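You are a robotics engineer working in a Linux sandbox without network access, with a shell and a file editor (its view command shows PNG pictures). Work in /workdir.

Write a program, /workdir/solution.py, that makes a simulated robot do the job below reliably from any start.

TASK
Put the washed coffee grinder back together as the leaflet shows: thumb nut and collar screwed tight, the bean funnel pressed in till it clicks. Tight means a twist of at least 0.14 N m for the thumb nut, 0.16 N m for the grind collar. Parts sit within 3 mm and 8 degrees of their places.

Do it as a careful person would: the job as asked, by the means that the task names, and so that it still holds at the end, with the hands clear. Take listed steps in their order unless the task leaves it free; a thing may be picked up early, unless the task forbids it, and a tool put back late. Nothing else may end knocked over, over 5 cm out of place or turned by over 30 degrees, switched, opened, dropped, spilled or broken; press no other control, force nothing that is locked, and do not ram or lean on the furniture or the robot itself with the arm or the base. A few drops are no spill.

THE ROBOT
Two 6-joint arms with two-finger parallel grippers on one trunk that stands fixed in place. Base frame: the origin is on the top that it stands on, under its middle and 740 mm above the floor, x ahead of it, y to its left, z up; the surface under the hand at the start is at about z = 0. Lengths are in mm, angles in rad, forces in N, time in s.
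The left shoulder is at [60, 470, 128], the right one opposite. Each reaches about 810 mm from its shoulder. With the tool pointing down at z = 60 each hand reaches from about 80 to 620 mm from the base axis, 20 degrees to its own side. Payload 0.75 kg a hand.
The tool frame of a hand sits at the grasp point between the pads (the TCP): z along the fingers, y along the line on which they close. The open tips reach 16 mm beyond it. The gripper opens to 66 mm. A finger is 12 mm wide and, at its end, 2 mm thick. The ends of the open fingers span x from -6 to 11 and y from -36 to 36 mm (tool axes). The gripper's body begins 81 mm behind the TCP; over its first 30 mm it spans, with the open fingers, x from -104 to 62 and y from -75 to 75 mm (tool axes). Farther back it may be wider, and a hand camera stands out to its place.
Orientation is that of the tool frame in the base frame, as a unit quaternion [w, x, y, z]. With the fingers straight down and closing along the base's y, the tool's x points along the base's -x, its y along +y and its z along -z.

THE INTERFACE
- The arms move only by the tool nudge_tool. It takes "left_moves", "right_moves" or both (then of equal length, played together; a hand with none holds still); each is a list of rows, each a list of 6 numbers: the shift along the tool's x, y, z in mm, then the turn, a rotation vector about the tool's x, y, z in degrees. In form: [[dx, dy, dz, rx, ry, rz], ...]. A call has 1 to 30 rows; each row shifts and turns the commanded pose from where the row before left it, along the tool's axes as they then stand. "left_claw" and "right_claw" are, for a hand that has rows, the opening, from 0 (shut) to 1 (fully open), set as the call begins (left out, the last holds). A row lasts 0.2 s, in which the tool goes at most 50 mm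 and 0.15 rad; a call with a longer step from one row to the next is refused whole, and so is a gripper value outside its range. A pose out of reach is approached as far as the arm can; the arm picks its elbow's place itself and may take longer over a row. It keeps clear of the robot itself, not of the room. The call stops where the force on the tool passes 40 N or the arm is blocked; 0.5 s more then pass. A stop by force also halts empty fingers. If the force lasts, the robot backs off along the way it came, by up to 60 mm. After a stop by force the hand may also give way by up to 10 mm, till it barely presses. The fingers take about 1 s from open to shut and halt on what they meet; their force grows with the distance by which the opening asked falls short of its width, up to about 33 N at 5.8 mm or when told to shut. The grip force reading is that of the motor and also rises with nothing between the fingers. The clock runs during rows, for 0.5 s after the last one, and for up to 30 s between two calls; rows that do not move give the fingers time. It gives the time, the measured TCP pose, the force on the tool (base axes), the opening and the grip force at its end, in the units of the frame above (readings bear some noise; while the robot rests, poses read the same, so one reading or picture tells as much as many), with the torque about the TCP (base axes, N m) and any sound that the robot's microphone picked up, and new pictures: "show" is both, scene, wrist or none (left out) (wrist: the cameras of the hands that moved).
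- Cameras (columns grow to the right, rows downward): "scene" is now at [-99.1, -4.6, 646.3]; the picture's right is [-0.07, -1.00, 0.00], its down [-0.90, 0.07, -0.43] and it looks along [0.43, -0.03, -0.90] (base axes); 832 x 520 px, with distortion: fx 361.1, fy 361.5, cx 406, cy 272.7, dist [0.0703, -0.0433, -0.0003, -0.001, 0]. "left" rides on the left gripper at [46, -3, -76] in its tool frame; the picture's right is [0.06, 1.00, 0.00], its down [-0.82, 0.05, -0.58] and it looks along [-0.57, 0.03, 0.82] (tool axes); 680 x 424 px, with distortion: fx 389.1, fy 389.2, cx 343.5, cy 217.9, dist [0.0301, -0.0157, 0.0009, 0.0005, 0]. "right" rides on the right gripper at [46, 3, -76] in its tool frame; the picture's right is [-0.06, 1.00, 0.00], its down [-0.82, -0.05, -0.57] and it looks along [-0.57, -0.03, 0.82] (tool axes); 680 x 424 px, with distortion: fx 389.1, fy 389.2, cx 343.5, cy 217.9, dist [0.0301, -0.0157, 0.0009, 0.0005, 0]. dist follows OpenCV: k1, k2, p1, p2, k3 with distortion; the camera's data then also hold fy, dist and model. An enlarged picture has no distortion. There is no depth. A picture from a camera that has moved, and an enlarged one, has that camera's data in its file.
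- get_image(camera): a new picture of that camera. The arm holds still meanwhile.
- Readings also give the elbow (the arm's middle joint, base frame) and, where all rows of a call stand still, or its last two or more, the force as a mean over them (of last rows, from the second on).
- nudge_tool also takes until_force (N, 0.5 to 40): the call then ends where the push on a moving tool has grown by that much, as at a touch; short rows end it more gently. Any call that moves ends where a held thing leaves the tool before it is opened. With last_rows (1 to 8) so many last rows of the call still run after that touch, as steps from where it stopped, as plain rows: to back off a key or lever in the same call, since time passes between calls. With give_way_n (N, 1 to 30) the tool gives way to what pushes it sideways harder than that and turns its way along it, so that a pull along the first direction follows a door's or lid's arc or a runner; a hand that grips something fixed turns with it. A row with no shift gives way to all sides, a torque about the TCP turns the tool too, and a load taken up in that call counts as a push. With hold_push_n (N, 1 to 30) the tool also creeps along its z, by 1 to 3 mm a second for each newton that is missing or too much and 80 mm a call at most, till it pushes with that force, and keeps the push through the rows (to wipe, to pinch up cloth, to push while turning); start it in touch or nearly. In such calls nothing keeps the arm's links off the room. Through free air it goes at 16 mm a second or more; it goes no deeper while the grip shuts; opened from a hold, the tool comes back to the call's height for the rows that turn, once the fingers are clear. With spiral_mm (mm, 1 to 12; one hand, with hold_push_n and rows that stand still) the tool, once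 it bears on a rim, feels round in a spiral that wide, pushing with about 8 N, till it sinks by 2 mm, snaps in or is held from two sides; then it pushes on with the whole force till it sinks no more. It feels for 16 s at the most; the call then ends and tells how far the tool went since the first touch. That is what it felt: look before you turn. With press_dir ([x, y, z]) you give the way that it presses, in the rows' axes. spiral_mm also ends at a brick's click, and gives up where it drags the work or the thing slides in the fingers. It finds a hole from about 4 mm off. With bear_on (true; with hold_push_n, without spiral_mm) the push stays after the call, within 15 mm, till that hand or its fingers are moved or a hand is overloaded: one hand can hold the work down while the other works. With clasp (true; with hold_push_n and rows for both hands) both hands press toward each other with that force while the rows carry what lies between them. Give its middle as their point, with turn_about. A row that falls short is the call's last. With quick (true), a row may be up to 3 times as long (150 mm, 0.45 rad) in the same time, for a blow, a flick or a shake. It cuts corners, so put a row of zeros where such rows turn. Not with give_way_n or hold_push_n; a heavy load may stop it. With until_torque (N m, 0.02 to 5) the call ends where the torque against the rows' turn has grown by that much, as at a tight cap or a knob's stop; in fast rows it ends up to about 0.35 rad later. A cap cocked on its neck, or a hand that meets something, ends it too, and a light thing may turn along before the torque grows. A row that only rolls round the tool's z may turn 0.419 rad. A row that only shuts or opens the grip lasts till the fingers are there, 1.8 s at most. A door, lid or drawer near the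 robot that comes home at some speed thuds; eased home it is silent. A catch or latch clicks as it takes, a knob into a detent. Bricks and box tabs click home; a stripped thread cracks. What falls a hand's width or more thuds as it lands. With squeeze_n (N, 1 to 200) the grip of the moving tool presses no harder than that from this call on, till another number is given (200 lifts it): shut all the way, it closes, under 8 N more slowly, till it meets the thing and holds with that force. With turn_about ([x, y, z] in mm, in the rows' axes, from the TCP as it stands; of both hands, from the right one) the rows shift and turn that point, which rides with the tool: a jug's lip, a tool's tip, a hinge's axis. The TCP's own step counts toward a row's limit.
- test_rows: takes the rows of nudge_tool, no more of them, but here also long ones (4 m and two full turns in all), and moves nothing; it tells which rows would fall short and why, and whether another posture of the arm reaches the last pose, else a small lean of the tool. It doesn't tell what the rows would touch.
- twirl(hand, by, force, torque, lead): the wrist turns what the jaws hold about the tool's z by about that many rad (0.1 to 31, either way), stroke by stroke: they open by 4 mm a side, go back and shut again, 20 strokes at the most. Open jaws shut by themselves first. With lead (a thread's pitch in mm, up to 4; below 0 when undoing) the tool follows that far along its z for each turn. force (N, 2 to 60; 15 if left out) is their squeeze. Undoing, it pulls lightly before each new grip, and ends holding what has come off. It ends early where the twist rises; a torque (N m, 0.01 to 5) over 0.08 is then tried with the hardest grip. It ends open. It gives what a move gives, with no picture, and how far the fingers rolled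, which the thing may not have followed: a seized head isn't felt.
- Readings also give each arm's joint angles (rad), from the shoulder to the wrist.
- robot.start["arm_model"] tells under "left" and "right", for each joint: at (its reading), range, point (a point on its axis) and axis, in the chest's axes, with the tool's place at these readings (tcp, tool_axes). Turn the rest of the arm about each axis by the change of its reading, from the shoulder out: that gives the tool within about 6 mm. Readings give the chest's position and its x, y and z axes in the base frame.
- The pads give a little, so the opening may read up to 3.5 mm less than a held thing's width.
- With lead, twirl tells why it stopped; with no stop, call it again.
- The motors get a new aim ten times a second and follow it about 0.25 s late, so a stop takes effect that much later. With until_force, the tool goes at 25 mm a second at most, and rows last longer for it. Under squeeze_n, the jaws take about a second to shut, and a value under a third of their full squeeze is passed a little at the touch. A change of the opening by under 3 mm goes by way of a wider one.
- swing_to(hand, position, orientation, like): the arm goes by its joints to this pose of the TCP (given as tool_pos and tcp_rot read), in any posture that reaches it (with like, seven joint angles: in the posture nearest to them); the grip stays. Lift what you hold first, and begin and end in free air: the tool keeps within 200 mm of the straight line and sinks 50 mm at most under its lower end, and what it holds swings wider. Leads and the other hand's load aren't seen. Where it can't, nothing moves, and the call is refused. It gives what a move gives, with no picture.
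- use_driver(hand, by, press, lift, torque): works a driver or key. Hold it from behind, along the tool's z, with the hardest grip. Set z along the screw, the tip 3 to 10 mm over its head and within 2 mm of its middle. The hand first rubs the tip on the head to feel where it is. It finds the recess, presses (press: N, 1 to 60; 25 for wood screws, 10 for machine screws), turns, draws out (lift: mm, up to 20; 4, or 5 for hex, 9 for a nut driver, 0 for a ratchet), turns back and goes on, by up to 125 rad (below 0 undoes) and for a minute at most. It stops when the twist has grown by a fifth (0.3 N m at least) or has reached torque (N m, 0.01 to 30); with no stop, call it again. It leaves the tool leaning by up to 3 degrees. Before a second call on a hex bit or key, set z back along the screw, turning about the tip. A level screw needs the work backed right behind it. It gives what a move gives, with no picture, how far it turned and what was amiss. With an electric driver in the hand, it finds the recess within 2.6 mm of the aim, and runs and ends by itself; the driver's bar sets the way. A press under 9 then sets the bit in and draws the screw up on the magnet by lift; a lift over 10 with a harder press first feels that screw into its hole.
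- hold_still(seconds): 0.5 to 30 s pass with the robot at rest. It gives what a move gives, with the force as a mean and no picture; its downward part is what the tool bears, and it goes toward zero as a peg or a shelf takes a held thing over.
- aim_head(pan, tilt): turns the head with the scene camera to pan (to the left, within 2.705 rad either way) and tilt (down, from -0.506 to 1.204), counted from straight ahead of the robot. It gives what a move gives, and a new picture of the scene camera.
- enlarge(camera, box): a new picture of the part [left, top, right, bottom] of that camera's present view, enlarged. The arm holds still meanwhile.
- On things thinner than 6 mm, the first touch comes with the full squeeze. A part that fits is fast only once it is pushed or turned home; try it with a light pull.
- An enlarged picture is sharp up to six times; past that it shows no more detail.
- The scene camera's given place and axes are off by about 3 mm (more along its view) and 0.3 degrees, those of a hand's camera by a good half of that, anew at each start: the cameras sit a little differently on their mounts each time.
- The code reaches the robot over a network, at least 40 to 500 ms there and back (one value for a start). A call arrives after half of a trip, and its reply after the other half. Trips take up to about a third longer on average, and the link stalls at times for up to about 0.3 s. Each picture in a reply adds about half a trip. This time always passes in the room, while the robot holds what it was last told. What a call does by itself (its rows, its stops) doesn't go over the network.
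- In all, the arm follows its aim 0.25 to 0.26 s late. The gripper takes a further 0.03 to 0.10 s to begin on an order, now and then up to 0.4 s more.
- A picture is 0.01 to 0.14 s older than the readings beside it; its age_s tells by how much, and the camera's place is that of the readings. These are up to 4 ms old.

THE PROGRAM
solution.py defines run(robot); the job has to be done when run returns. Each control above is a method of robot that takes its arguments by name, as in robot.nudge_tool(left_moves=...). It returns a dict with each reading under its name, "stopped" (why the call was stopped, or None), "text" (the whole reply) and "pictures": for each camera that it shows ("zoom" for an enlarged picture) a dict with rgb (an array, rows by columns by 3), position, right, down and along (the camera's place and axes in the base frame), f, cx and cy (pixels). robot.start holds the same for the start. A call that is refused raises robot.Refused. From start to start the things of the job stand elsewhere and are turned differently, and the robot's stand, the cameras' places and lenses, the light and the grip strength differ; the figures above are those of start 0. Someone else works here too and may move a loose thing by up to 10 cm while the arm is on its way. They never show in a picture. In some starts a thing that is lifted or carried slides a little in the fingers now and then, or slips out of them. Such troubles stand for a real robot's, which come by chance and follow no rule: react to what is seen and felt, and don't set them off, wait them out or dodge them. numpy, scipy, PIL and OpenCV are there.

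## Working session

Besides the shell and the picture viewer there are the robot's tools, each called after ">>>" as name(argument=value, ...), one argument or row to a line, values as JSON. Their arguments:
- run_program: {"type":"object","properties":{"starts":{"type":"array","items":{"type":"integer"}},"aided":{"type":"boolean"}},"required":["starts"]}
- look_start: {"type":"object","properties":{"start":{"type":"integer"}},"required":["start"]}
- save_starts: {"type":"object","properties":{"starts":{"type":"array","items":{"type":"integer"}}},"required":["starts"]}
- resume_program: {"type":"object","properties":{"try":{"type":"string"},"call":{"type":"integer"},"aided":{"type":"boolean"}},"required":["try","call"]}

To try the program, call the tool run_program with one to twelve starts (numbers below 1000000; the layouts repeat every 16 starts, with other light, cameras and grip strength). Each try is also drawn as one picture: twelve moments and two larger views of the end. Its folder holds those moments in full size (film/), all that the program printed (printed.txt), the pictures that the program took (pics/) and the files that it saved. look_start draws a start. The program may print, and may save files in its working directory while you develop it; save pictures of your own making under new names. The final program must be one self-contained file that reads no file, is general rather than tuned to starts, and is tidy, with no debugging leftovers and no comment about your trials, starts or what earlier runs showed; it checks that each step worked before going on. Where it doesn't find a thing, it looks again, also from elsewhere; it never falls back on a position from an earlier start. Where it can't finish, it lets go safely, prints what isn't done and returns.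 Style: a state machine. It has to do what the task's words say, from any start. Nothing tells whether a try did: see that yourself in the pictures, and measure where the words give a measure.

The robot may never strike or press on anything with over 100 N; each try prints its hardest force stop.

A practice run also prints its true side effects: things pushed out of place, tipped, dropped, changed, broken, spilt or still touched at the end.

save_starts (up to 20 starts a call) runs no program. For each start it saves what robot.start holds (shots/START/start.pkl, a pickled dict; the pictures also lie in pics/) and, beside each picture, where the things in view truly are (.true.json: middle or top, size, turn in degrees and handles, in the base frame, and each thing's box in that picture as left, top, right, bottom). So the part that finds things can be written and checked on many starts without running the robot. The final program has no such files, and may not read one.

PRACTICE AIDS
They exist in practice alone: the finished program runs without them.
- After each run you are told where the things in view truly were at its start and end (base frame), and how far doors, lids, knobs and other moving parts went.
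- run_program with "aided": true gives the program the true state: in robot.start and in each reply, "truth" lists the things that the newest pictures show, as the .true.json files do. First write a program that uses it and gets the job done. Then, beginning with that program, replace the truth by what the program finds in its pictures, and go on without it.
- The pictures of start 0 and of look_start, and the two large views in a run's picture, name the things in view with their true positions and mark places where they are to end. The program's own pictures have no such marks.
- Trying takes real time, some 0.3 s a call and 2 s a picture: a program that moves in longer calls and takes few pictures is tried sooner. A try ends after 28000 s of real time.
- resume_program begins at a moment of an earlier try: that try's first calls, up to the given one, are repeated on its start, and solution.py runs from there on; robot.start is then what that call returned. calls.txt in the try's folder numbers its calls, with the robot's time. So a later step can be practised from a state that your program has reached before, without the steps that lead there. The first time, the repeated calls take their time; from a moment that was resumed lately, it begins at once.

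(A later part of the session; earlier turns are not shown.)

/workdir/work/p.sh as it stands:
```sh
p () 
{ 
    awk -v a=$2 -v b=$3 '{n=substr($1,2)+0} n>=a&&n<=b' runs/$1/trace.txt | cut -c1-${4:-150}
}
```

```bash
cd /workdir && grep -n "TROUBLE" runs/025_start*/trace.txt | grep -v "slipped\|not in the hand" | cut -c1-170 | head -70; cat src/f_arm.py
```

```text
runs/025_start100/trace.txt:445:#362 779s TROUBLE seek the thumb nut is not to be found
runs/025_start100/trace.txt:487:#401 884s TROUBLE seek the thumb nut is not to be found
runs/025_start100/trace.txt:529:#438 982s TROUBLE seek the thumb nut is not to be found
runs/025_start100/trace.txt:571:#478 1099s TROUBLE seek the thumb nut is not to be found
runs/025_start100/trace.txt:613:#515 1203s TROUBLE seek the thumb nut is not to be found
runs/025_start100/trace.txt:655:#554 1318s TROUBLE seek the thumb nut is not to be found
runs/025_start107/trace.txt:735:#582 1505s TROUBLE seek the bean funnel is not to be found
runs/025_start107/trace.txt:773:#622 1956s TROUBLE seek the bean funnel is not to be found
runs/025_start107/trace.txt:804:#644 2046s TROUBLE take the fingers did not close on the bean funnel
runs/025_start107/trace.txt:844:#684 2471s TROUBLE seek the bean funnel is not to be found
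runs/025_start107/trace.txt:882:#723 2909s TROUBLE seek the bean funnel is not to be found
runs/025_start107/trace.txt:920:#762 3353s TROUBLE seek the bean funnel is not to be found
runs/025_start107/trace.txt:1050:#877 3574s TROUBLE put_back there is no room to put the funnel lid down
runs/025_start107/trace.txt:1054:#877 3574s TROUBLE put_back there is no room to put the funnel lid down
runs/025_start107/trace.txt:1058:#877 3574s TROUBLE put_back there is no room to put the funnel lid down
runs/025_start107/trace.txt:1062:#877 3574s TROUBLE put_back there is no room to put the funnel lid down
runs/025_start107/trace.txt:1066:#877 3574s TROUBLE put_back there is no room to put the funnel lid down
runs/025_start107/trace.txt:1070:#877 3574s TROUBLE put_back there is no room to put the funnel lid down
runs/025_start107/trace.txt:1074:#877 3574s TROUBLE put_back there is no room to put the funnel lid down
runs/025_start107/trace.txt:1078:#877 3574s TROUBLE put_back there is no room to put the funnel lid down
runs/025_start107/trace.txt:1082:#877 3574s TROUBLE put_back there is no room to put the funnel lid down
runs/025_start97/trace.txt:537:#418 816s TROUBLE put_back there is no room to put the grind collar down
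runs/025_start97/trace.txt:541:#418 816s TROUBLE put_back there is no room to put the grind collar down
runs/025_start97/trace.txt:545:#418 816s TROUBLE put_back there is no room to put the grind collar down
runs/025_start97/trace.txt:549:#418 816s TROUBLE put_back there is no room to put the grind collar down
runs/025_start97/trace.txt:553:#418 816s TROUBLE put_back there is no room to put the grind collar down
runs/025_start97/trace.txt:557:#418 816s TROUBLE put_back there is no room to put the grind collar down
runs/025_start97/trace.txt:561:#418 816s TROUBLE put_back there is no room to put the grind collar down
runs/025_start97/trace.txt:565:#418 816s TROUBLE put_back there is no room to put the grind collar down
runs/025_start97/trace.txt:569:#418 816s TROUBLE put_back there is no room to put the grind collar down
runs/025_start98/trace.txt:86:#68 266s TROUBLE approach the dosing cup is not where it was seen
runs/025_start98/trace.txt:114:#80 339s TROUBLE approach the dosing cup is not where it was seen
runs/025_start98/trace.txt:168:#115 608s TROUBLE hover the dosing cup is not where it was seen
runs/025_start98/trace.txt:214:#154 872s TROUBLE seek the dosing cup is not to be found
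runs/025_start98/trace.txt:780:#521 1623s TROUBLE set_down the ring burr does not stand where it was put
runs/025_start98/trace.txt:996:#701 1996s TROUBLE take the bean funnel does not lie right in the hand
runs/025_start98/trace.txt:1034:#728 2044s TROUBLE take the bean funnel does not lie right in the hand
runs/025_start98/trace.txt:1077:#758 2098s TROUBLE recover a pose is out of reach
runs/025_start98/trace.txt:1081:#759 2099s TROUBLE recover a pose is out of reach
runs/025_start98/trace.txt:1085:#760 2100s TROUBLE recover a pose is out of reach
runs/025_start98/trace.txt:1089:#761 2101s TROUBLE recover a pose is out of reach
runs/025_start98/trace.txt:1093:#762 2102s TROUBLE recover a pose is out of reach
runs/025_start98/trace.txt:1097:#763 2102s TROUBLE recover a pose is out of reach
runs/025_start98/trace.txt:1101:#764 2103s TROUBLE recover a pose is out of reach
runs/025_start98/trace.txt:1105:#765 2104s TROUBLE recover a pose is out of reach
runs/025_start98/trace.txt:1109:#766 2105s TROUBLE recover a pose is out of reach
# ---------------------------------------------------------------- the arms
# Joints: waist, shoulder, elbow, forearm roll, wrist pitch, wrist roll.

UPPER_ARM, UPPER_BEND = np.hypot(59.55, 300), np.arctan2(59.55, 300)
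FOREARM, HAND_LENGTH = 300.0, 199.7
LAST_LINK = pose([[0, 0, 1], [0, 1, 0], [-1, 0, 0]], (HAND_LENGTH, 0, 0))
JOINT_LOW = np.array([-2.9, -1.6, 0.52, -1.6, 0.25, -2.95])
JOINT_HIGH = np.array([2.9, 1.12, 2.95, 1.6, 2.12, 2.95])
# How far a joint's reading is from the truth, and how that changes as the arm moves.
OFFSET_SPREAD = np.array([30, 20, 20, 50, 50, 50]) * 1e-3
OFFSET_DRIFT = np.array([2, 3, 3, 4, 4, 4]) * 1e-3
# How far a joint stays from its command: by friction, by the weight of each link, and by chance.
STICTION = np.array([1.7, 8, 6.3, 1.8, 2.8, 2.2]) * 1e-3
DROOP = np.array([[0, 15, 0, 0, 0, 0], [0, 7.5, 11, 0, 0, 0], [0, 4, -2.5, 0, 6.3, 0]]) * 1e-3
SAG_SPREAD = np.array([1, 10, 8, 2, 5, 2]) * 1e-3
SAG_DRIFT = np.array([2, 4, 4, 2, 3, 2]) * 1e-3
SAG_NOISE = np.array([1.5, 4, 4, 3, 4, 4]) * 1e-3


def levers(q):
    """How far the upper arm, the forearm and the hand stick out sideways, from -1 to 1."""
    return np.sin([q[1] + UPPER_BEND, q[1] + q[2], q[1] + q[2] + q[4]])


class Arm:
    """Kinematics of one arm, its last readings and the joint angles it is told to hold.

    aim: the command.  slid: the command without the push that overcomes friction.
    The robot does not tell its command, so `aim` is estimated together with the joints' sag.
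    sighted: the joint angles at which a held part's place was last made sure of.
    """

    def __init__(self, side, start):
        self.side, self.sign = side, -1.0 if side == "left" else 1.0
        chest = pose(np.transpose(start["chest axes"]), start["chest position"])
        self.shoulder = apply(chest, start["arm_model"][side]["point"][1])
        self.read(start)
        self.sighted = self.joints
        self.sag, self.cov = np.zeros(6), np.diag(np.r_[SAG_SPREAD ** 2, np.zeros(6)])
        self.halt()

    def links(self, q):
        """The elbow's place and the tool's pose at these joint angles."""
        turn = rot_z(self.sign * q[0])
        lean = q[1] + UPPER_BEND
        elbow = self.shoulder + apply(turn, UPPER_ARM * np.array([np.sin(lean), 0, np.cos(lean)]))
        wrist = shift(*elbow) @ turn @ rot_y(q[1] + q[2] - PI / 2) @ shift(FOREARM, 0, 0)
        return elbow, wrist @ rot_x(self.sign * q[3]) @ rot_y(q[4]) @ rot_x(self.sign * q[5]) @ LAST_LINK

    def forward(self, q):
        return self.links(q)[1]

    def inverse(self, tool):
        """Joint angles for a tool pose; the elbow stays straight where it is out of reach."""
        wrist = tool[:3, 3] - HAND_LENGTH * tool[:3, 2] - self.shoulder
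        heading = np.arctan2(wrist[1], wrist[0])
        cosine = (wrist @ wrist - UPPER_ARM ** 2 - FOREARM ** 2) / (2 * UPPER_ARM * FOREARM)
        bend = np.arccos(np.clip(cosine, -1, 1))
        rise = (np.arctan2(wrist[2], np.hypot(wrist[0], wrist[1]))
                + np.arctan2(FOREARM * np.sin(bend), UPPER_ARM + FOREARM * np.cos(bend)))
        m = (rot_z(heading) @ rot_y(bend - rise))[:3, :3].T @ tool[:3, :3] @ LAST_LINK[:3, :3].T
        return np.array([self.sign * heading, PI / 2 - rise - UPPER_BEND, bend + UPPER_BEND,
                         self.sign * np.arctan2(m[1, 0], -m[2, 0]), np.arccos(np.clip(m[0, 0], -1, 1)),
                         self.sign * np.arctan2(m[0, 1], m[0, 2])])

    def jacobian(self, q):
        """Twists of the tool, in its own frame, for each joint."""
        back = inv(self.forward(q))
        return np.transpose([to_twist(back @ self.forward(q + d)) for d in np.eye(6) * 1e-5]) / 1e-5

    def heading(self, point):
        return np.arctan2(point[1] - self.shoulder[1], point[0] - self.shoulder[0])

    def read(self, reply):
        """Takes a reply's readings; the tool's place makes the rounded joint angles finer."""
        q = np.delete(np.array(reply[self.side + "_joint angles"], float), 2)
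        tool = pose(Rotation.from_quat(np.roll(reply[self.side + "_tcp_rot"], -1)).as_matrix(),
                    reply[self.side + "_tool_pos"])
        scale = np.repeat([0.08, 7e-4], 3)
        jac = self.jacobian(q) / scale[:, None]
        miss = to_twist(inv(self.forward(q)) @ tool) / scale
        self.joints = q + np.linalg.solve(jac.T @ jac + np.eye(6) / 6e-4 ** 2, jac.T @ miss)
        self.gap = reply[self.side + "_finger_gap"]

    def halt(self):
        """Takes in that the robot has set its command to about where the arm is."""
        self.aim, self.slid = self.joints, self.holding(self.joints)
        self.cov[6:, 6:] += spread(3.5, 1.15, self.forward(self.joints))

    def holding(self, q):
        """The command that would hold the joints at these angles if they had no friction."""
        return q + self.sag - levers(q) @ DROOP

    def learn_sag(self, moved):
        """Takes in where the joints came to rest after a move through free air."""
        to_joints = np.linalg.solve(self.jacobian(self.joints), adjoint(inv(self.forward(self.joints))))
        slope, miss = np.hstack([np.eye(6), -to_joints]), self.slid - self.holding(self.joints)
        self.cov[:6, :6] += np.diag(SAG_DRIFT ** 2 * moved + (SAG_NOISE / 3) ** 2)
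        total = slope @ self.cov @ slope.T + np.diag(SAG_NOISE ** 2)
        gain = self.cov @ slope.T @ inv(total) / max(1.0, miss @ inv(total) @ miss / 20)
        step = gain @ miss
        self.cov -= gain @ slope @ self.cov
        self.sag = self.sag + step[:6]
        self.aim, self.slid = self.aim + to_joints @ step[6:], self.slid + to_joints @ step[6:]

    def lead(self, path):
        """Commands that bring the joints along a path in spite of their sag and friction."""
        aims, aim = [], self.aim
        for q in path:
            step = self.holding(q) - self.slid
            friction = STICTION * (1, 1 + levers(q)[0], 1, 1, 1, 1)
            push = np.where(np.abs(step) > 7e-4, np.sign(step) * friction, aim - self.slid)
            self.slid = self.holding(q)
            aim = self.slid + push
            aims.append(aim)
        return aims

    def rows(self, aims, pace):
        """Rows of nudge_tool that take the command through these joint angles."""
        rows = []
        for aim in aims:
            reach = np.abs(aim - self.aim) @ [600, 600, 500, 200, 200, 0]
            step = to_twist(inv(self.forward(self.aim)) @ self.forward(aim))
            count = int(max(norm(step[:3]) / pace, norm(step[3:]) / 0.12, reach / 110)) + 1
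            while True:
                poses = [self.forward(q) for q in np.linspace(self.aim, aim, count + 1)]
                steps = np.array([to_twist(inv(a) @ b) for a, b in zip(poses, poses[1:])])
                if norm(steps[:, :3], axis=1).max() < 48 and norm(steps[:, 3:], axis=1).max() < 0.14:
                    break
                count += 1
            rows += np.c_[steps[:, :3], steps[:, 3:] / DEG].tolist()
            self.aim = aim
        return rows


def in_range(q, spare=0.0):
    return bool((q > JOINT_LOW + spare).all() and (q < JOINT_HIGH - spare).all())


def downward(yaw, lean=0.0):
    """Tool pointing down, leaning toward `yaw`, with its camera on the side away from `yaw`."""
    return rot_z(yaw) @ rot_y(-lean) @ np.diag([-1.0, 1, -1, 1])
```

```bash
cd /workdir && source work/p.sh; sed -n 505,540p runs/025_start97/trace.txt | cut -c1-200; echo ------; sed -n 1020,1052p runs/025_start107/trace.txt | cut -c1-200; echo -----; sed -n 1040,1078p runs/025_start98/trace.txt | cut -c1-200; cat work/drops.py
```

```text
#399 760s -- choose
#399 760s -- survey
#407 765s    fit grinder body  0.78 n686 s0 [ 0.  0. -0. -0. -0.  0.]
#407 765s    fit grinder body wide 0.78 n686 s0 [ 0.1 -0.  -0.  -0.  -0.   0. ]
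#407 765s    fit silicone seal  0.94 n86 s0 [ 0.  0.  0.  0. -0.  0.]
#407 765s    fit bean funnel  0.59 n446 s0 [ 0.1 -0.  -0.  -0.  -0.   0. ]
#407 765s    fit finger guard  0.58 n140 s0 [ 0. -0. -0.  0.  0.  0.]
#407 765s    fit funnel lid  0.66 n115 s0 [ 0.1 -0.  -0.   0.   0.   0. ]
#407 765s    fit grind collar  0.19 n146 s7 [ -1.4   1.1 -17.1  -3.3  -2.7  -0. ]
#407 765s    fit grind collar  0.82 n109 s0 [ 0.  -0.  -0.  -0.1  0.   0. ]
#407 765s    missing [] True
#407 765s -- calibrate
#407 765s -- seek
#407 765s -- choose
#407 765s ===== grind collar left at [272.8 254.4  29.4] tilt 90 lean -40 skew [0. 0. 0.] rest None
#407 765s -- approach
#409 800s    fit grind collar  0.86 n82 s1 [ 2.8 -3.2  0.8  0.4 -0.  -0.5]
#409 800s    fit grind collar wide 0.89 n82 s0 [ 1.5 -4.   0.8  1.4 -0.1 -0.3]
#409 800s    fit grind collar wide 0.90 n83 s0 [ 0.1  0.4 -0.   0.8  0.   0. ]
#409 800s    fit grind collar wide 0.90 n82 s0 [-0.1 -0.2  0.   0.7 -0.1 -0. ]
#409 800s    fit silicone seal  0.89 n85 s3 [ 0.9  1.6  0.3  0.1 -0.2 -0.1]
#409 800s -- hover
#411 808s    fit grind collar  0.69 n310 s6 [-1.4  4.1  2.7  0.2 -0.2  1.1]
#411 808s    fit grind collar wide 0.69 n313 s1 [-1.6  4.1  3.   0.1  0.   0.5]
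#411 808s    fit grind collar wide 0.57 n293 s0 [-0.1 -0.1 -0.6 -0.1  0.2  0. ]
#411 808s    fit grind collar wide 0.70 n312 s0 [-0.1 -0.   0.3 -0.  -0.  -0. ]
#411 808s -- take
#414 812s    bear 0 z 39.3 F [-0.6, -2.5, -4.9] M [0.01, -0.22, 0.05] gap 66.0
#415 814s    gap 0 -> 57.8 33.0 z 39.7
#417 816s    fit grind collar  0.68 n383 s0 [ 0.3  0.1 -0.2 -0.2  0.3 -0.2]
#417 816s    fit grind collar wide 0.68 n383 s0 [ 0.4  0.1 -0.2 -0.2  0.3 -0. ]
#418 816s -- put_back
#418 816s TROUBLE put_back there is no room to put the grind collar down
#418 816s    TRUTH grind collar [-115.1  222. ] [23.0, 97.0] yaw 72.0 tilt 90 | body [325.0, 40.0, 99.0] -90.0 0
#418 816s -- recover
#418 816s -- put_back
------
#849 3535s    fit funnel lid  0.82 n128 s0 [-0.3 -0.3  0.1  0.2 -0.2 -0. ]
#849 3535s    fit funnel lid wide 0.83 n129 s0 [-0.3 -0.3  0.1  0.2 -0.2 -0. ]
#851 3540s    gap 66 -> 65.6 0.1 z 192.1
#853 3542s ## DROPPED drop
#853 3542s -- recover
#854 3542s    gap 65.6 -> 65.6 0.1 z 193.0
#855 3545s -- choose
#855 3545s -- survey
#863 3549s    fit grinder body  0.83 n652 s0 [ 0. -0. -0. -0.  0. -0.]
#863 3549s    fit grinder body wide 0.83 n652 s0 [ 0.  0. -0. -0. -0.  0.]
#863 3549s    fit funnel lid  0.12 n198 s4 [-0.1  0.8 -9.7 -0.1  6.5 -0. ]
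#863 3549s    fit funnel lid  0.72 n121 s0 [ 0. -0. -0.  0.  0.  0.]
#863 3549s    missing [] True
#863 3549s -- calibrate
#863 3549s -- seek
#863 3549s -- choose
#863 3549s ===== funnel lid right at [ 416.6 -280.5   -0. ] tilt 0 lean 24 skew [0. 0. 0.] rest None
#863 3549s -- approach
#864 3558s    gap 39.0 -> 38.6 0.1 z 301.8
#866 3561s    fit funnel lid  0.77 n131 s0 [ 0.2 -0.5 -1.4 -0.1  0.1 -0.1]
#866 3561s    fit funnel lid wide 0.81 n130 s0 [ 0.2 -0.5 -1.4 -0.1  0.3 -0. ]
#866 3561s -- hover
#868 3564s    fit funnel lid  0.84 n139 s1 [ 0.2 -0.6  0.7 -0.  -0.1  0.1]
#868 3564s    fit funnel lid wide 0.85 n138 s0 [ 0.1 -0.6  0.7  0.  -0.2  0.2]
#868 3564s -- take
#873 3570s    bear 0 z 32.4 F [-3.3, -1.0, -1.3] M [0.14, -0.21, 0.03] gap 38.6
#874 3572s    gap 0 -> 20.4 30.0 z 32.5
#876 3574s    fit funnel lid  0.81 n132 s0 [-0.2 -0.   0.1  0.2 -0.2  0. ]
#876 3574s    fit funnel lid wide 0.81 n132 s0 [-0.2 -0.   0.1  0.2 -0.3  0. ]
#877 3574s -- put_back
#877 3574s TROUBLE put_back there is no room to put the funnel lid down
#877 3574s    TRUTH funnel lid [ 105.9 -220. ] [28.0, 59.0] yaw 130.0 tilt 0 | body [275.0, -60.0, 99.0] -90.0 0
#877 3574s -- recover
-----
#730 2047s    fit bean funnel wide 0.22 n330 s1 [ 0.9 -1.1  0.8 -1.2 -0.8 -0.1]
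#732 2050s    push 2 [  31.4 -250.8   -0.9] F [1.3, 3.4, 4.2] M [-0.02, 0.19, -0.21] gap 2.4
#733 2052s    gap 20.6 -> 20.4 0.0 z 76.0
#735 2055s    fit bean funnel  0.71 n198 s2 [-0.6 -4.1 -0.   0.   0.1 -0.1]
#735 2055s -- choose
#735 2055s -- survey
#743 2061s    fit grinder body  0.79 n606 s0 [ 0. -0.  0. -0. -0.  0.]
#743 2061s    fit grinder body wide 0.79 n606 s0 [ 0. -0. -0. -0. -0.  0.]
#743 2061s    fit bean funnel  0.60 n370 s1 [-0.2 -1.5 -0.1 -0.   0.  -0. ]
#743 2061s    fit finger guard  0.69 n146 s0 [-0. -0. -0.  0. -0.  0.]
#743 2061s    fit funnel lid  0.73 n103 s0 [-0.  0. -0.  0.  0.  0.]
#743 2061s    missing [] True
#743 2061s -- calibrate
#743 2061s -- seek
#743 2061s -- choose
#743 2061s ===== bean funnel right at [ 388.9 -159.3   -0. ] tilt 0 lean 48 skew [0. 0. 0.] rest None
#743 2061s -- approach
#745 2073s    fit bean funnel  0.57 n269 s0 [-1.3  1.8  2.5  0.4  0.1  0.2]
#745 2073s    fit bean funnel wide 0.57 n268 s0 [-1.3  1.8  2.5  0.4  0.1  0.2]
#745 2073s    fit bean funnel wide 0.15 n312 s0 [-0.1 -0.5 -0.4 -0.3  0.4  0. ]
#745 2073s    fit bean funnel wide 0.58 n269 s0 [ 0.1  0.1 -0.   0.3 -0.3  0. ]
#745 2073s    fit finger guard  0.00 n0 s0 [ 0.  0.  0. -0. -0.  0.]
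#745 2073s    fit funnel lid  0.68 n117 s2 [ 2.3 -1.   0.9 -0.2 -0.1  0.1]
#745 2073s -- hover
#747 2079s    fit bean funnel  0.70 n203 s1 [-0.4 -1.8 -2.  -0.4  0.   0.1]
#747 2079s    fit bean funnel wide 0.65 n198 s1 [-2.4 -2.5 -0.9 -0.3  0.2  0. ]
#747 2079s    fit bean funnel wide 0.14 n449 s13 [ 0.6 -1.8 -6.4  2.2  2.4 -0. ]
#747 2079s    fit bean funnel wide 0.70 n203 s0 [-0.3 -0.3  0.1 -0.1 -0.1  0. ]
#747 2079s -- take
#749 2083s    bear 0 z 76.4 F [0.4, 1.7, -0.8] M [-0.05, 0.06, -0.05] gap 20.4
#750 2084s    gap 0 -> 4.1 22.2 z 76.8
#752 2086s    fit bean funnel  0.36 n270 s7 [ 0.1  2.2 -0.2  2.1 -1.9  1.1]
#752 2086s    fit bean funnel wide 0.38 n273 s2 [-0.6  2.   0.   2.1 -1.8  0.8]
#755 2095s    gap 66 -> 64.2 0.0 z 137.3
#757 2097s ## DROPPED tumble
#757 2097s -- recover
#758 2098s    gap 64.4 -> 64.4 0.1 z 137.3
#758 2098s TROUBLE recover a pose is out of reach
#758 2098s    TRUTH bean funnel [ -15.1 -329. ] [-42.0, 128.0] yaw 78.0 tilt 54 | body [325.0, 90.0, 99.0] -90.0 0

# ---- practice: drop every part once on its way, then tumble it over
def SETUP(job):
    rng=np.random.default_rng(int(np.asarray(SPY.start['pictures']['scene']['rgb']).sum()))
    stage={}
    def truth(part):
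        SPY.get_image(camera='scene');t=SPY.truth.get(part.name)
        return (t['centre'],t['foot_top_z'],'tilt',t['tilt']) if part.name in SPY.seen else 'unseen'
    def lost(j,what):
        rig,arm,part=j.rig,j.arm,j.part
        at=rig.where(part)
        rig.forget(part);rig.set_gap(arm,66);rig.nudge(arm,[STILL]*5)
        print('##',part.name,what,'from',at[:3,3],'tilt %.0f'%(tilt_of(at)/DEG),'->',truth(part),'#',SPY.n);say('## DROPPED',what)
        j.troubles=0
        raise Trouble('dropped on purpose')
    def carry(j):
        rig,arm,part=j.rig,j.arm,j.part
        k=stage[part]=stage.get(part,0)+1
        if k>1: print('##',part.name,'held again after',j.troubles,'troubles',truth(part),'#',SPY.n)
        points=np.vstack([hand_points(round(arm.gap)),apply(rig.belief[part],part_points(part))])
        if k==1:
            j.turn=seat_options(Room(rig,arm,[part]),part,inv(rig.belief[part]),j.grip.hold.width)[0][1]
            way=Room(rig,arm).way_to(rig.joints_for(arm,j.seat_pose(part.approach,part.standoff)),points)
            qs=np.vstack([np.linspace(a,b,20) for a,b in zip([arm.joints]+way,way)])
            run=np.cumsum(norm(np.diff([rig.tool(arm,q)[:3,3] for q in qs],axis=0),axis=1))
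            n=int(np.searchsorted(run,min(rng.uniform(50,200),0.8*run[-1])))
            rig.drive(arm,[q for i,q in enumerate(qs[:n]) if i%20==19]+[qs[n]],pace=20)
            lost(j,'drop')
        if k==2 and part.underhold:
            room=Room(rig,arm);spots=Planner(rig,part).free_spots();best=[]
            spots=sorted(spots,key=lambda s:-room.distances(s[None,:3,3]+(0,0,10),120)[0])[:14]
            for _ in range(6000):
                at=spots[rng.integers(len(spots))]@shift(0,0,rng.uniform(part.height/2+12,130))@rot_z(rng.uniform(0,7))@rot_x(rng.uniform(125,178)*DEG)@rot_z(rng.uniform(0,7))@shift(0,0,-part.height/2)
                q=rig.joints_for(arm,at@inv(rig.belief[part]))
                if room.strain(q)<np.inf and room.clearance([q],points)>8: best.append((at[2,3]-tilt_of(at)/DEG*2,q))
            for _,q in cheapest(best)[:5]:
                try: j.travel(arm,rig.tool(arm,q))
                except Trouble as e: print(e);continue
                lost(j,'tumble')
            # no such pose: at least lay it over
            print('## no tumble pose')
        j.put_back();j.set_down()
        print('##',part.name,'DONE',truth(part))
        del j.todo[0];j.begin_part();Job.parked.append(part)
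        return j.choose
    Job.parked=[];Job.carry=carry
    choose=Job.choose
    def choose_(j):
        if j.todo and j.troubles>=MOST_TROUBLES:
            print('##',j.part.name,'FAILED',truth(j.part),'#',SPY.n)
            if j.rig.held(j.arm): return j.finish
            del j.todo[0];j.begin_part()
        return choose(j)
    Job.choose=choose_
    Job.sight_grinder=lambda j,view:j.rig.locate(view,BODY,0.45)
```

```bash
cd /workdir && cat src/c_fit.py; cat work/plan4.py
```

```text
# ---------------------------------------------------------------- fitting shapes to pictures

class View:
    """A picture, with the camera's pose in whatever frame the fit is made in."""

    def __init__(self, picture):
        self.rgb = np.asarray(picture["rgb"])
        self.height, self.width = self.rgb.shape[:2]
        self.tone = np.sqrt(self.rgb.astype(np.float32) + 4) * 16
        self.focal = np.array([picture["f"], picture.get("fy", picture["f"])], float)
        self.centre = np.array([picture["cx"], picture["cy"]], float)
        self.dist = np.asarray(picture.get("dist", np.zeros(5)), float)
        u, _, vt = np.linalg.svd(np.c_[picture["right"], picture["down"], picture["along"]])
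        self.pose = pose(u @ vt, picture["position"])
        self.blockers = []
        self._slopes = {}

    def pixels(self, local):
        """Pixels of points in the camera's frame; those out of its field land far outside."""
        flat = local[..., :2] / np.maximum(local[..., 2:], 1e-3)
        x, y = flat[..., 0], flat[..., 1]
        r2 = np.minimum(x * x + y * y, 2.2)
        k1, k2, p1, p2, k3 = self.dist
        scale = 1 + r2 * (k1 + r2 * (k2 + r2 * k3))
        bent = np.stack([x * scale + 2 * p1 * x * y + p2 * (r2 + 2 * x * x),
                         y * scale + 2 * p2 * x * y + p1 * (r2 + 2 * y * y)], -1)
        return bent * self.focal + self.centre

    def project(self, points):
        return self.pixels(apply(inv(self.pose), points))

    def rays(self, pixels):
        flat = cv2.undistortPoints(((pixels - self.centre) / self.focal).reshape(-1, 1, 2),
                                   np.eye(3), self.dist).reshape(-1, 2)
        return np.c_[flat, np.ones(len(flat))] @ self.pose[:3, :3].T

    def on_level(self, pixels, z):
        rays = self.rays(np.asarray(pixels, float))
        return self.pose[:3, 3] + rays * ((z - self.pose[2, 3]) / rays[:, 2])[:, None]

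    def inside(self, pixels, margin=3):
        return ((pixels >= margin) & (pixels < (self.width - margin, self.height - margin))).all(-1)

    def sees(self, points):
        free = self.inside(self.project(points))
        for shape in self.blockers:
            free[free] = ~shape.hides(points[free], self.pose[:3, 3])
        return free

    def slopes(self, blur):
        """Edge strength (0 to 1) across each of eight directions, for edges up to `blur` off."""
        if blur not in self._slopes:
            fine = cv2.GaussianBlur(self.tone, (0, 0), 1.1)
            sharp = fine - 0.8 * cv2.GaussianBlur(self.tone, (0, 0), 4)
            gx, gy = (cv2.Sobel(sharp, cv2.CV_32F, *d, scale=1 / 8) for d in ((1, 0), (0, 1)))
            xx, xy, yy = (cv2.GaussianBlur((a * b).mean(2), (0, 0), 0.7)
                          for a, b in ((gx, gx), (gx, gy), (gy, gy)))
            floor = max(0.5, 6 * float(np.median(xx + yy)))
            maps = []
            for a in np.arange(8) * PI / 8:
                c, s = np.cos(a), np.sin(a)
                across = c * c * xx + 2 * c * s * xy + s * s * yy
                strength = np.maximum(3 * across - 2 * (xx + yy), 0) / (xx + yy + floor)
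                strength = strength.astype(np.float32)
                if blur > 1:
                    strength = cv2.dilate(strength, cv2.getStructuringElement(
                        cv2.MORPH_ELLIPSE, (2 * (blur // 2) + 1,) * 2))
                maps.append(cv2.GaussianBlur(strength, (0, 0), 0.4 * blur + 0.2))
            self._slopes[blur] = np.array(maps)
        return self._slopes[blur]


def visible_edges(view, shape, at, gap=7.0, most=700):
    """Edge points of a shape at a pose that a view can see, about `gap` pixels apart."""
    local = inv(view.pose) @ at
    eye = inv(local)[:3, 3]
    rough = apply(local, shape.edges(eye, 12.0)[:, :3])
    rough = rough[view.inside(view.pixels(rough), -60)]
    if not len(rough):
        return stack([])
    edges = shape.edges(eye, max(0.6, gap * np.percentile(rough[:, 2], 30) / view.focal[0]))
    edges = edges[view.sees(apply(at, edges[:, :3]))]
    edges = edges[~shape.hides(edges[:, :3], eye)]
    edges = edges[np.abs((unit(eye - edges[:, :3]) * edges[:, 3:]).sum(1)) < 0.97]
    return edges[np.linspace(0, len(edges) - 1, min(most, len(edges))).astype(int)]


def drawn(view, edges, at):
    """Pixels and picture normals of edge points."""
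    local = inv(view.pose) @ at
    pixels = view.pixels(apply(local, edges[:, :3]))
    tangent = unit(view.pixels(apply(local, edges[:, :3] + 0.1 * edges[:, 3:])) - pixels)
    return pixels, np.c_[-tangent[:, 1], tangent[:, 0]]


def direction_bins(normals):
    return np.round(np.arctan2(normals[..., 1], normals[..., 0]) * 8 / PI).astype(int) % 8


def nearest_edges(view, pixels, normals, reach):
    """Offset along each normal to the most likely picture edge, and that edge's weight."""
    pace = max(0.5, reach / 12)
    steps = np.arange(-np.ceil(reach / pace) - 8, np.ceil(reach / pace) + 9) * pace
    tangents = np.c_[normals[:, 1], -normals[:, 0]]
    profile = 0
    for side in (-2.4, -1.2, 0, 1.2, 2.4):
        grid = ((pixels + side * tangents)[:, None] + steps[:, None] * normals[:, None])
        profile = profile + cv2.remap(view.tone, grid.astype(np.float32), None, cv2.INTER_LINEAR,
                                      borderMode=cv2.BORDER_REPLICATE) / 5
    smooth = cv2.GaussianBlur(profile, (9, 1), max(0.7, 0.6 / pace))
    slope = norm(smooth[:, 2:] - smooth[:, :-2], axis=2) / (2 * min(pace, 1.0))
    left, middle, right = slope[:, 6:-8], slope[:, 7:-7], slope[:, 8:-6]
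    rise = np.maximum(middle - np.minimum(slope[:, 1:-13], slope[:, 13:-1]), 0)
    strength = np.where((middle >= left) & (middle > right), rise ** 2 / (rise ** 2 + 6.0), 0)
    steps = steps[8:-8]
    liking = strength * middle ** 0.25 * np.exp(-(steps / (0.8 * reach)) ** 2)
    pick = np.arange(len(pixels)), liking.argmax(1)
    bend = np.minimum(left[pick] - 2 * middle[pick] + right[pick], -1e-6)
    fraction = np.clip(0.5 * (left[pick] - right[pick]) / bend, -0.5, 0.5)
    return steps[pick[1]] + fraction * pace, strength[pick]


def pixel_jacobian(view, edges, at, normals):
    """How far each edge point moves along its normal with a twist in the shape's frame."""
    local = inv(view.pose) @ at
    p = apply(local, edges[:, :3])
    pull = np.c_[normals, -(normals * p[:, :2]).sum(1) / p[:, 2]] * (view.focal[0] / p[:, 2:])
    pull = pull @ local[:3, :3]
    return np.hstack([pull, np.cross(edges[:, :3], pull)])


class Fit:
    """A fitted pose, its covariance, and the share of the shape's edges found there."""

    def __init__(self, guess, at, cov, support, count, surprise):
        self.guess, self.pose, self.cov, self.support = guess, at, cov, support
        self.count, self.surprise = count, surprise

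    def found(self):
        return self.support * self.count

    def merit(self):
        return self.support * min(1.0, self.count / 40) - 0.002 * self.surprise

    def holds(self, least):
        return self.support >= least and self.count >= 25 and self.surprise < 45


def refine(view, shape, guess, cov, start=None, reaches=(8, 5, 3, 2, 1.5)):
    """Pulls a shape onto the edges in a view, starting near `guess` with covariance `cov`."""
    at, prior = guess if start is None else start, inv(cov)
    for stage, reach in enumerate(reaches):
        if stage == 0 or reach == 3:
            edges = visible_edges(view, shape, at)
        if not len(edges):
            return Fit(guess, guess, cov, 0.0, 0, 0.0)
        pixels, normals = drawn(view, edges, at)
        offset, strength = nearest_edges(view, pixels, normals, reach)
        jac = pixel_jacobian(view, edges, at, normals)
        away, step = to_twist(inv(guess) @ at), np.zeros(6)
        for scale in reach * np.array([1.0, 0.6, 0.4, 0.3, 0.3]):
            weight = strength / (1 + ((offset - jac @ step) / scale) ** 2) ** 2
            weight = weight / (2.0 + 0.5 * reach ** 2)
            info = prior + jac.T @ (jac * weight[:, None])
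            step = np.linalg.solve(info, jac.T @ (weight * offset) - prior @ away)
        at = at @ from_twist(step)
    support = np.mean(strength * np.exp(-((offset - jac @ step) / 1.3) ** 2))
    away = to_twist(inv(guess) @ at)
    return Fit(guess, at, inv(info), support, len(edges), float(away @ prior @ away))


def edge_scores(view, edges, at, moves, blur):
    """How well the picture bears out some edge points when they are moved by so many pixels."""
    pixels, normals = drawn(view, edges, at)
    spots = np.round(pixels).astype(np.int32) + np.round(moves[..., None, :]).astype(np.int32)
    x, y = spots[..., 0].clip(0, view.width - 1), spots[..., 1].clip(0, view.height - 1)
    found = view.slopes(blur)[direction_bins(normals), y, x]
    return np.where((x == spots[..., 0]) & (y == spots[..., 1]), found, 0.15).mean(-1)


def peaks(score, count):
    tops = np.argwhere(score >= cv2.dilate(score.astype(np.float32), np.ones((3, 3))) - 1e-6)
    return [tuple(top) for top in sorted(tops, key=lambda top: -score[tuple(top)])[:count]]


def proposals(view, shape, guess, cov):
    """Likely poses of a shape among all that `cov` allows around a guess: (score, pose)."""
    edges = visible_edges(view, shape, guess, most=200)
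    if len(edges) < 8:
        return []
    root = np.linalg.cholesky(cov)
    flow = np.array([pixel_jacobian(view, edges, guess, np.tile(axis, (len(edges), 1))) @ root
                     for axis in np.eye(2)])
    slide = flow.mean(1)
    scatter = slide @ slide.T + np.eye(2)
    reach = np.minimum(3 * np.sqrt(np.diag(scatter)), 260)
    pace = int(np.clip(reach.max() / 40, 1, 3)) * 2
    grid = np.stack(np.meshgrid(*[np.arange(-(r // pace), r // pace + 1) * pace for r in reach]), -1)
    unlikely = ((grid @ inv(scatter)) * grid).sum(-1)
    # The two strongest ways in which the outline changes without sliding are tried step by step.
    still = np.linalg.svd(slide)[2][2:]
    _, sizes, modes = np.linalg.svd(flow.reshape(-1, 6) @ still.T / np.sqrt(len(edges)), False)
    steps = [np.linspace(-2.5, 2.5, 2 * n + 1) if n else [0.0]
             for n in np.minimum(2.5 * sizes[:2] / (pace + 2), (5, 2)).astype(int)]
    found = []
    for amounts in itertools.product(*steps):
        change = amounts @ modes[:2] @ still
        score = edge_scores(view, edges, guess @ from_twist(root @ change), grid, pace + 1)
        score = score - 0.004 * (unlikely + change @ change)
        found += [(score[top], guess @ from_twist(root @ (change + slide.T @ inv(scatter) @ grid[top])))
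                  for top in peaks(score, 3)]
    return found


def search(view, shape, guess, cov, turns=(0,)):
    """Like refine, but first looks over all the poses that `cov` allows, at each of some turns."""
    starts = sorted(((score, guess @ rot_z(turn), start) for turn in turns
                     for score, start in proposals(view, shape, guess @ rot_z(turn), cov)),
                    key=lambda s: -s[0])[:4]
    fits = [refine(view, shape, at, cov, start) for score, at, start in starts if score > 0.7 * starts[0][0]]
    fits.append(refine(view, shape, guess, cov))
    best = max(fits, key=Fit.merit)
    return max(best, refine(view, shape, best.guess, cov, best.pose, (20, 14, 8, 5, 3, 2, 1.5)), key=Fit.merit)


def likeliest_turn(view, shape, at, period):
    """The turn about its axis at which the edges that tell a round shape's turn are seen best."""
    def score(turn):
        edges = visible_edges(view, shape, at @ rot_z(turn), gap=3, most=2000)
        circling = np.cross(unit(edges[:, :3] * (1, 1, 0)), edges[:, 3:])[:, 2]
        edges = edges[np.abs(circling) < 0.999]
        if not len(edges):
            return 0.0
        offset, strength = nearest_edges(view, *drawn(view, edges, at @ rot_z(turn)), 2)
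        return np.sum(strength * np.exp(-(offset / 1.5) ** 2) - 0.4)

    turns = np.arange(0, period, 3 * DEG)
    scores = np.array([score(turn) for turn in turns])
    best = turns[scores.argmax()]
    return wrap(best, period), scores.max() - scores[np.abs(wrap(turns - best, period)) > 12 * DEG].max()


from plan1 import *
for k in map(int,sys.argv[1:]):
    rig=rig_for(k);out=[]
    for p in PARTS:
        if p in rig.carrier:
            o=Planner(rig,p).options(1.2)
            out.append('NONE' if not o else '%s%d/%.1f%s'%(o[0][1].side[0],round(o[0][2].lean/DEG),o[0][0],'' if o[0][3] is None else '>'))
        else: out.append('-')
        rig.note(p,p.seat,spread(1,1),BODY)
    print(k,' '.join('%-9s'%x for x in out),flush=True)
```

```bash
cd /workdir && grep -h "##" runs/025_start*/printed.txt | grep "drop from\|FAILED" | cut -c1-170; grep -l "slipped\|not in the hand" runs/01[3-9]*/printed.txt runs/02[0-4]*/printed.txt
```

```text
## dosing cup drop from [509.7 -97.  163.3] tilt 20 -> ([566.0, -272.0, 31.0], [0.0, 62.0], 'tilt', 180) # 37
## grounds chute drop from [431.7 150.4 195.3] tilt 11 -> ([354.0, 186.0, 15.0], [-13.0, 44.0], 'tilt', 165) # 141
## sweeper wheel drop from [495.  229.4 106.5] tilt 0 -> ([495.0, 228.0, 5.0], [0.0, 9.0], 'tilt', 0) # 229
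## cone burr drop from [210.1 217.5 124. ] tilt 22 -> ([118.0, 147.0, 11.0], [0.0, 22.0], 'tilt', 0) # 278
## thumb nut drop from [220.  113.6 160.5] tilt 3 -> ([221.0, 114.0, 30.0], [23.0, 37.0], 'tilt', 0) # 325
## thumb nut FAILED ([221.0, 114.0, 30.0], [23.0, 37.0], 'tilt', 0) # 557
## ring burr drop from [284.9  60.9 177.5] tilt 12 -> ([196.0, 102.0, 22.0], [-11.0, 55.0], 'tilt', 90) # 582
## grind collar drop from [373.2 229.1  96.8] tilt 1 -> ([477.0, 316.0, 27.0], [0.0, 54.0], 'tilt', 180) # 695
## silicone seal drop from [344.1 278.3 137.8] tilt 11 -> ([349.0, 270.0, 5.0], [0.0, 9.0], 'tilt', 0) # 740
## bean funnel drop from [347.1 -99.7 175.7] tilt 8 -> ([336.0, -103.0, 40.0], [0.0, 80.0], 'tilt', 0) # 792
## finger guard drop from [ 161.  -203.7  167.2] tilt 10 -> ([145.0, -166.0, 17.0], [-22.0, 57.0], 'tilt', 115) # 870
## finger guard FAILED ([145.0, -166.0, 17.0], [-22.0, 57.0], 'tilt', 115) # 924
## funnel lid FAILED ([366.0, -338.0, 16.0], [0.0, 31.0], 'tilt', 0) # 977
## dosing cup drop from [ 168.2 -273.1   48.9] tilt 9 -> ([129.0, -338.0, 29.0], [-11.0, 69.0], 'tilt', 90) # 36
## dosing cup FAILED ([129.0, -338.0, 29.0], [-11.0, 69.0], 'tilt', 90) # 99
## grounds chute drop from [186.   87.8 178.5] tilt 14 -> ([224.0, 135.0, 22.0], [0.0, 44.0], 'tilt', 0) # 149
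## sweeper wheel drop from [374.1  77.   83.3] tilt 1 -> ([365.0, 84.0, 5.0], [0.0, 9.0], 'tilt', 0) # 225
## cone burr drop from [200.1  85.1  72.4] tilt 4 -> ([200.0, 85.0, 11.0], [0.0, 22.0], 'tilt', 0) # 300
## thumb nut drop from [105.4  98.3 138.9] tilt 0 -> ([82.0, 74.0, 7.0], [0.0, 14.0], 'tilt', 0) # 349
## ring burr drop from [380.7 225.8 106.5] tilt 16 -> ([366.0, 132.0, 12.0], [0.0, 23.0], 'tilt', 0) # 397
## grind collar drop from [215.  146.2 114.4] tilt 0 -> ([212.0, 148.0, 27.0], [0.0, 54.0], 'tilt', 0) # 448
## silicone seal drop from [298.5 133.3 130. ] tilt 15 -> ([320.0, 129.0, 5.0], [0.0, 9.0], 'tilt', 0) # 495
## bean funnel drop from [ 487.4 -182.6  104.9] tilt 8 -> ([533.0, -185.0, 42.0], [-28.0, 111.0], 'tilt', 59) # 541
## bean funnel FAILED ([526.0, -213.0, 41.0], [-47.0, 129.0], 'tilt', 58) # 765
## finger guard drop from [ 332.  -322.9  126.3] tilt 11 -> ([331.0, -304.0, 17.0], [-30.0, 64.0], 'tilt', 115) # 791
## funnel lid drop from [ 413.4 -275.3  157.5] tilt 2 -> ([416.0, -279.0, 16.0], [0.0, 31.0], 'tilt', 0) # 853
## dosing cup drop from [ 235.7 -129.4   59.1] tilt 2 -> ([238.0, -137.0, 31.0], [0.0, 62.0], 'tilt', 0) # 39
## grounds chute drop from [210.7 -38.2  90.1] tilt 0 -> ([239.0, -53.0, 15.0], [-6.0, 36.0], 'tilt', 90) # 112
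## sweeper wheel drop from [298.8 182.5 203.7] tilt 13 -> ([311.0, 179.0, 5.0], [0.0, 9.0], 'tilt', 0) # 181
## cone burr drop from [ 226.1 -105.4  114.5] tilt 1 -> ([220.0, -93.0, 11.0], [0.0, 22.0], 'tilt', 0) # 230
## thumb nut drop from [357.3 330.1 128.6] tilt 6 -> ([385.0, 326.0, 12.0], [-5.0, 28.0], 'tilt', 90) # 282
## ring burr drop from [302.5 372.5 107.7] tilt 1 -> ([306.0, 382.0, 12.0], [0.0, 23.0], 'tilt', 0) # 349
## grind collar drop from [368.5 179.2 123.7] tilt 2 -> ([246.0, 263.0, 30.0], [-7.0, 66.0], 'tilt', 90) # 397
## dosing cup drop from [225.2  35.9  35.2] tilt 2 -> ([221.0, 39.0, 47.0], [16.0, 78.0], 'tilt', 0) # 36
## dosing cup FAILED ([221.0, 39.0, 47.0], [16.0, 78.0], 'tilt', 0) # 179
## grounds chute drop from [220.9  21.6 102.2] tilt 1 -> ([284.0, -68.0, 15.0], [-6.0, 36.0], 'tilt', 90) # 224
## grounds chute FAILED ([284.0, -68.0, 15.0], [-6.0, 36.0], 'tilt', 90) # 287
## sweeper wheel drop from [ 91.5 181.1 124.4] tilt 1 -> ([94.0, 180.0, 5.0], [0.0, 9.0], 'tilt', 0) # 310
## cone burr drop from [424.2 273.   78.7] tilt 2 -> ([405.0, 280.0, 13.0], [-9.0, 36.0], 'tilt', 107) # 356
## thumb nut drop from [180.2 157.6  95.4] tilt 0 -> ([185.0, 159.0, 7.0], [0.0, 14.0], 'tilt', 0) # 449
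## ring burr drop from [253.1 286.   40.9] tilt 9 -> ([260.0, 287.0, 22.0], [-6.0, 50.0], 'tilt', 90) # 493
## grind collar drop from [213.8  60.2 149.7] tilt 3 -> ([92.0, 2.0, 30.0], [-10.0, 70.0], 'tilt', 90) # 564
## silicone seal drop from [424.  330.9  85.7] tilt 3 -> ([424.0, 320.0, 5.0], [0.0, 9.0], 'tilt', 0) # 630
## bean funnel drop from [433.  -41.4 163.9] tilt 12 -> ([409.0, -88.0, 42.0], [-39.0, 123.0], 'tilt', 59) # 679
runs/013_start32/printed.txt
runs/017_start33/printed.txt
runs/018_start51/printed.txt
runs/019_start65/printed.txt
runs/022_start74/printed.txt
runs/022_start78/printed.txt
runs/024_start89/printed.txt
```

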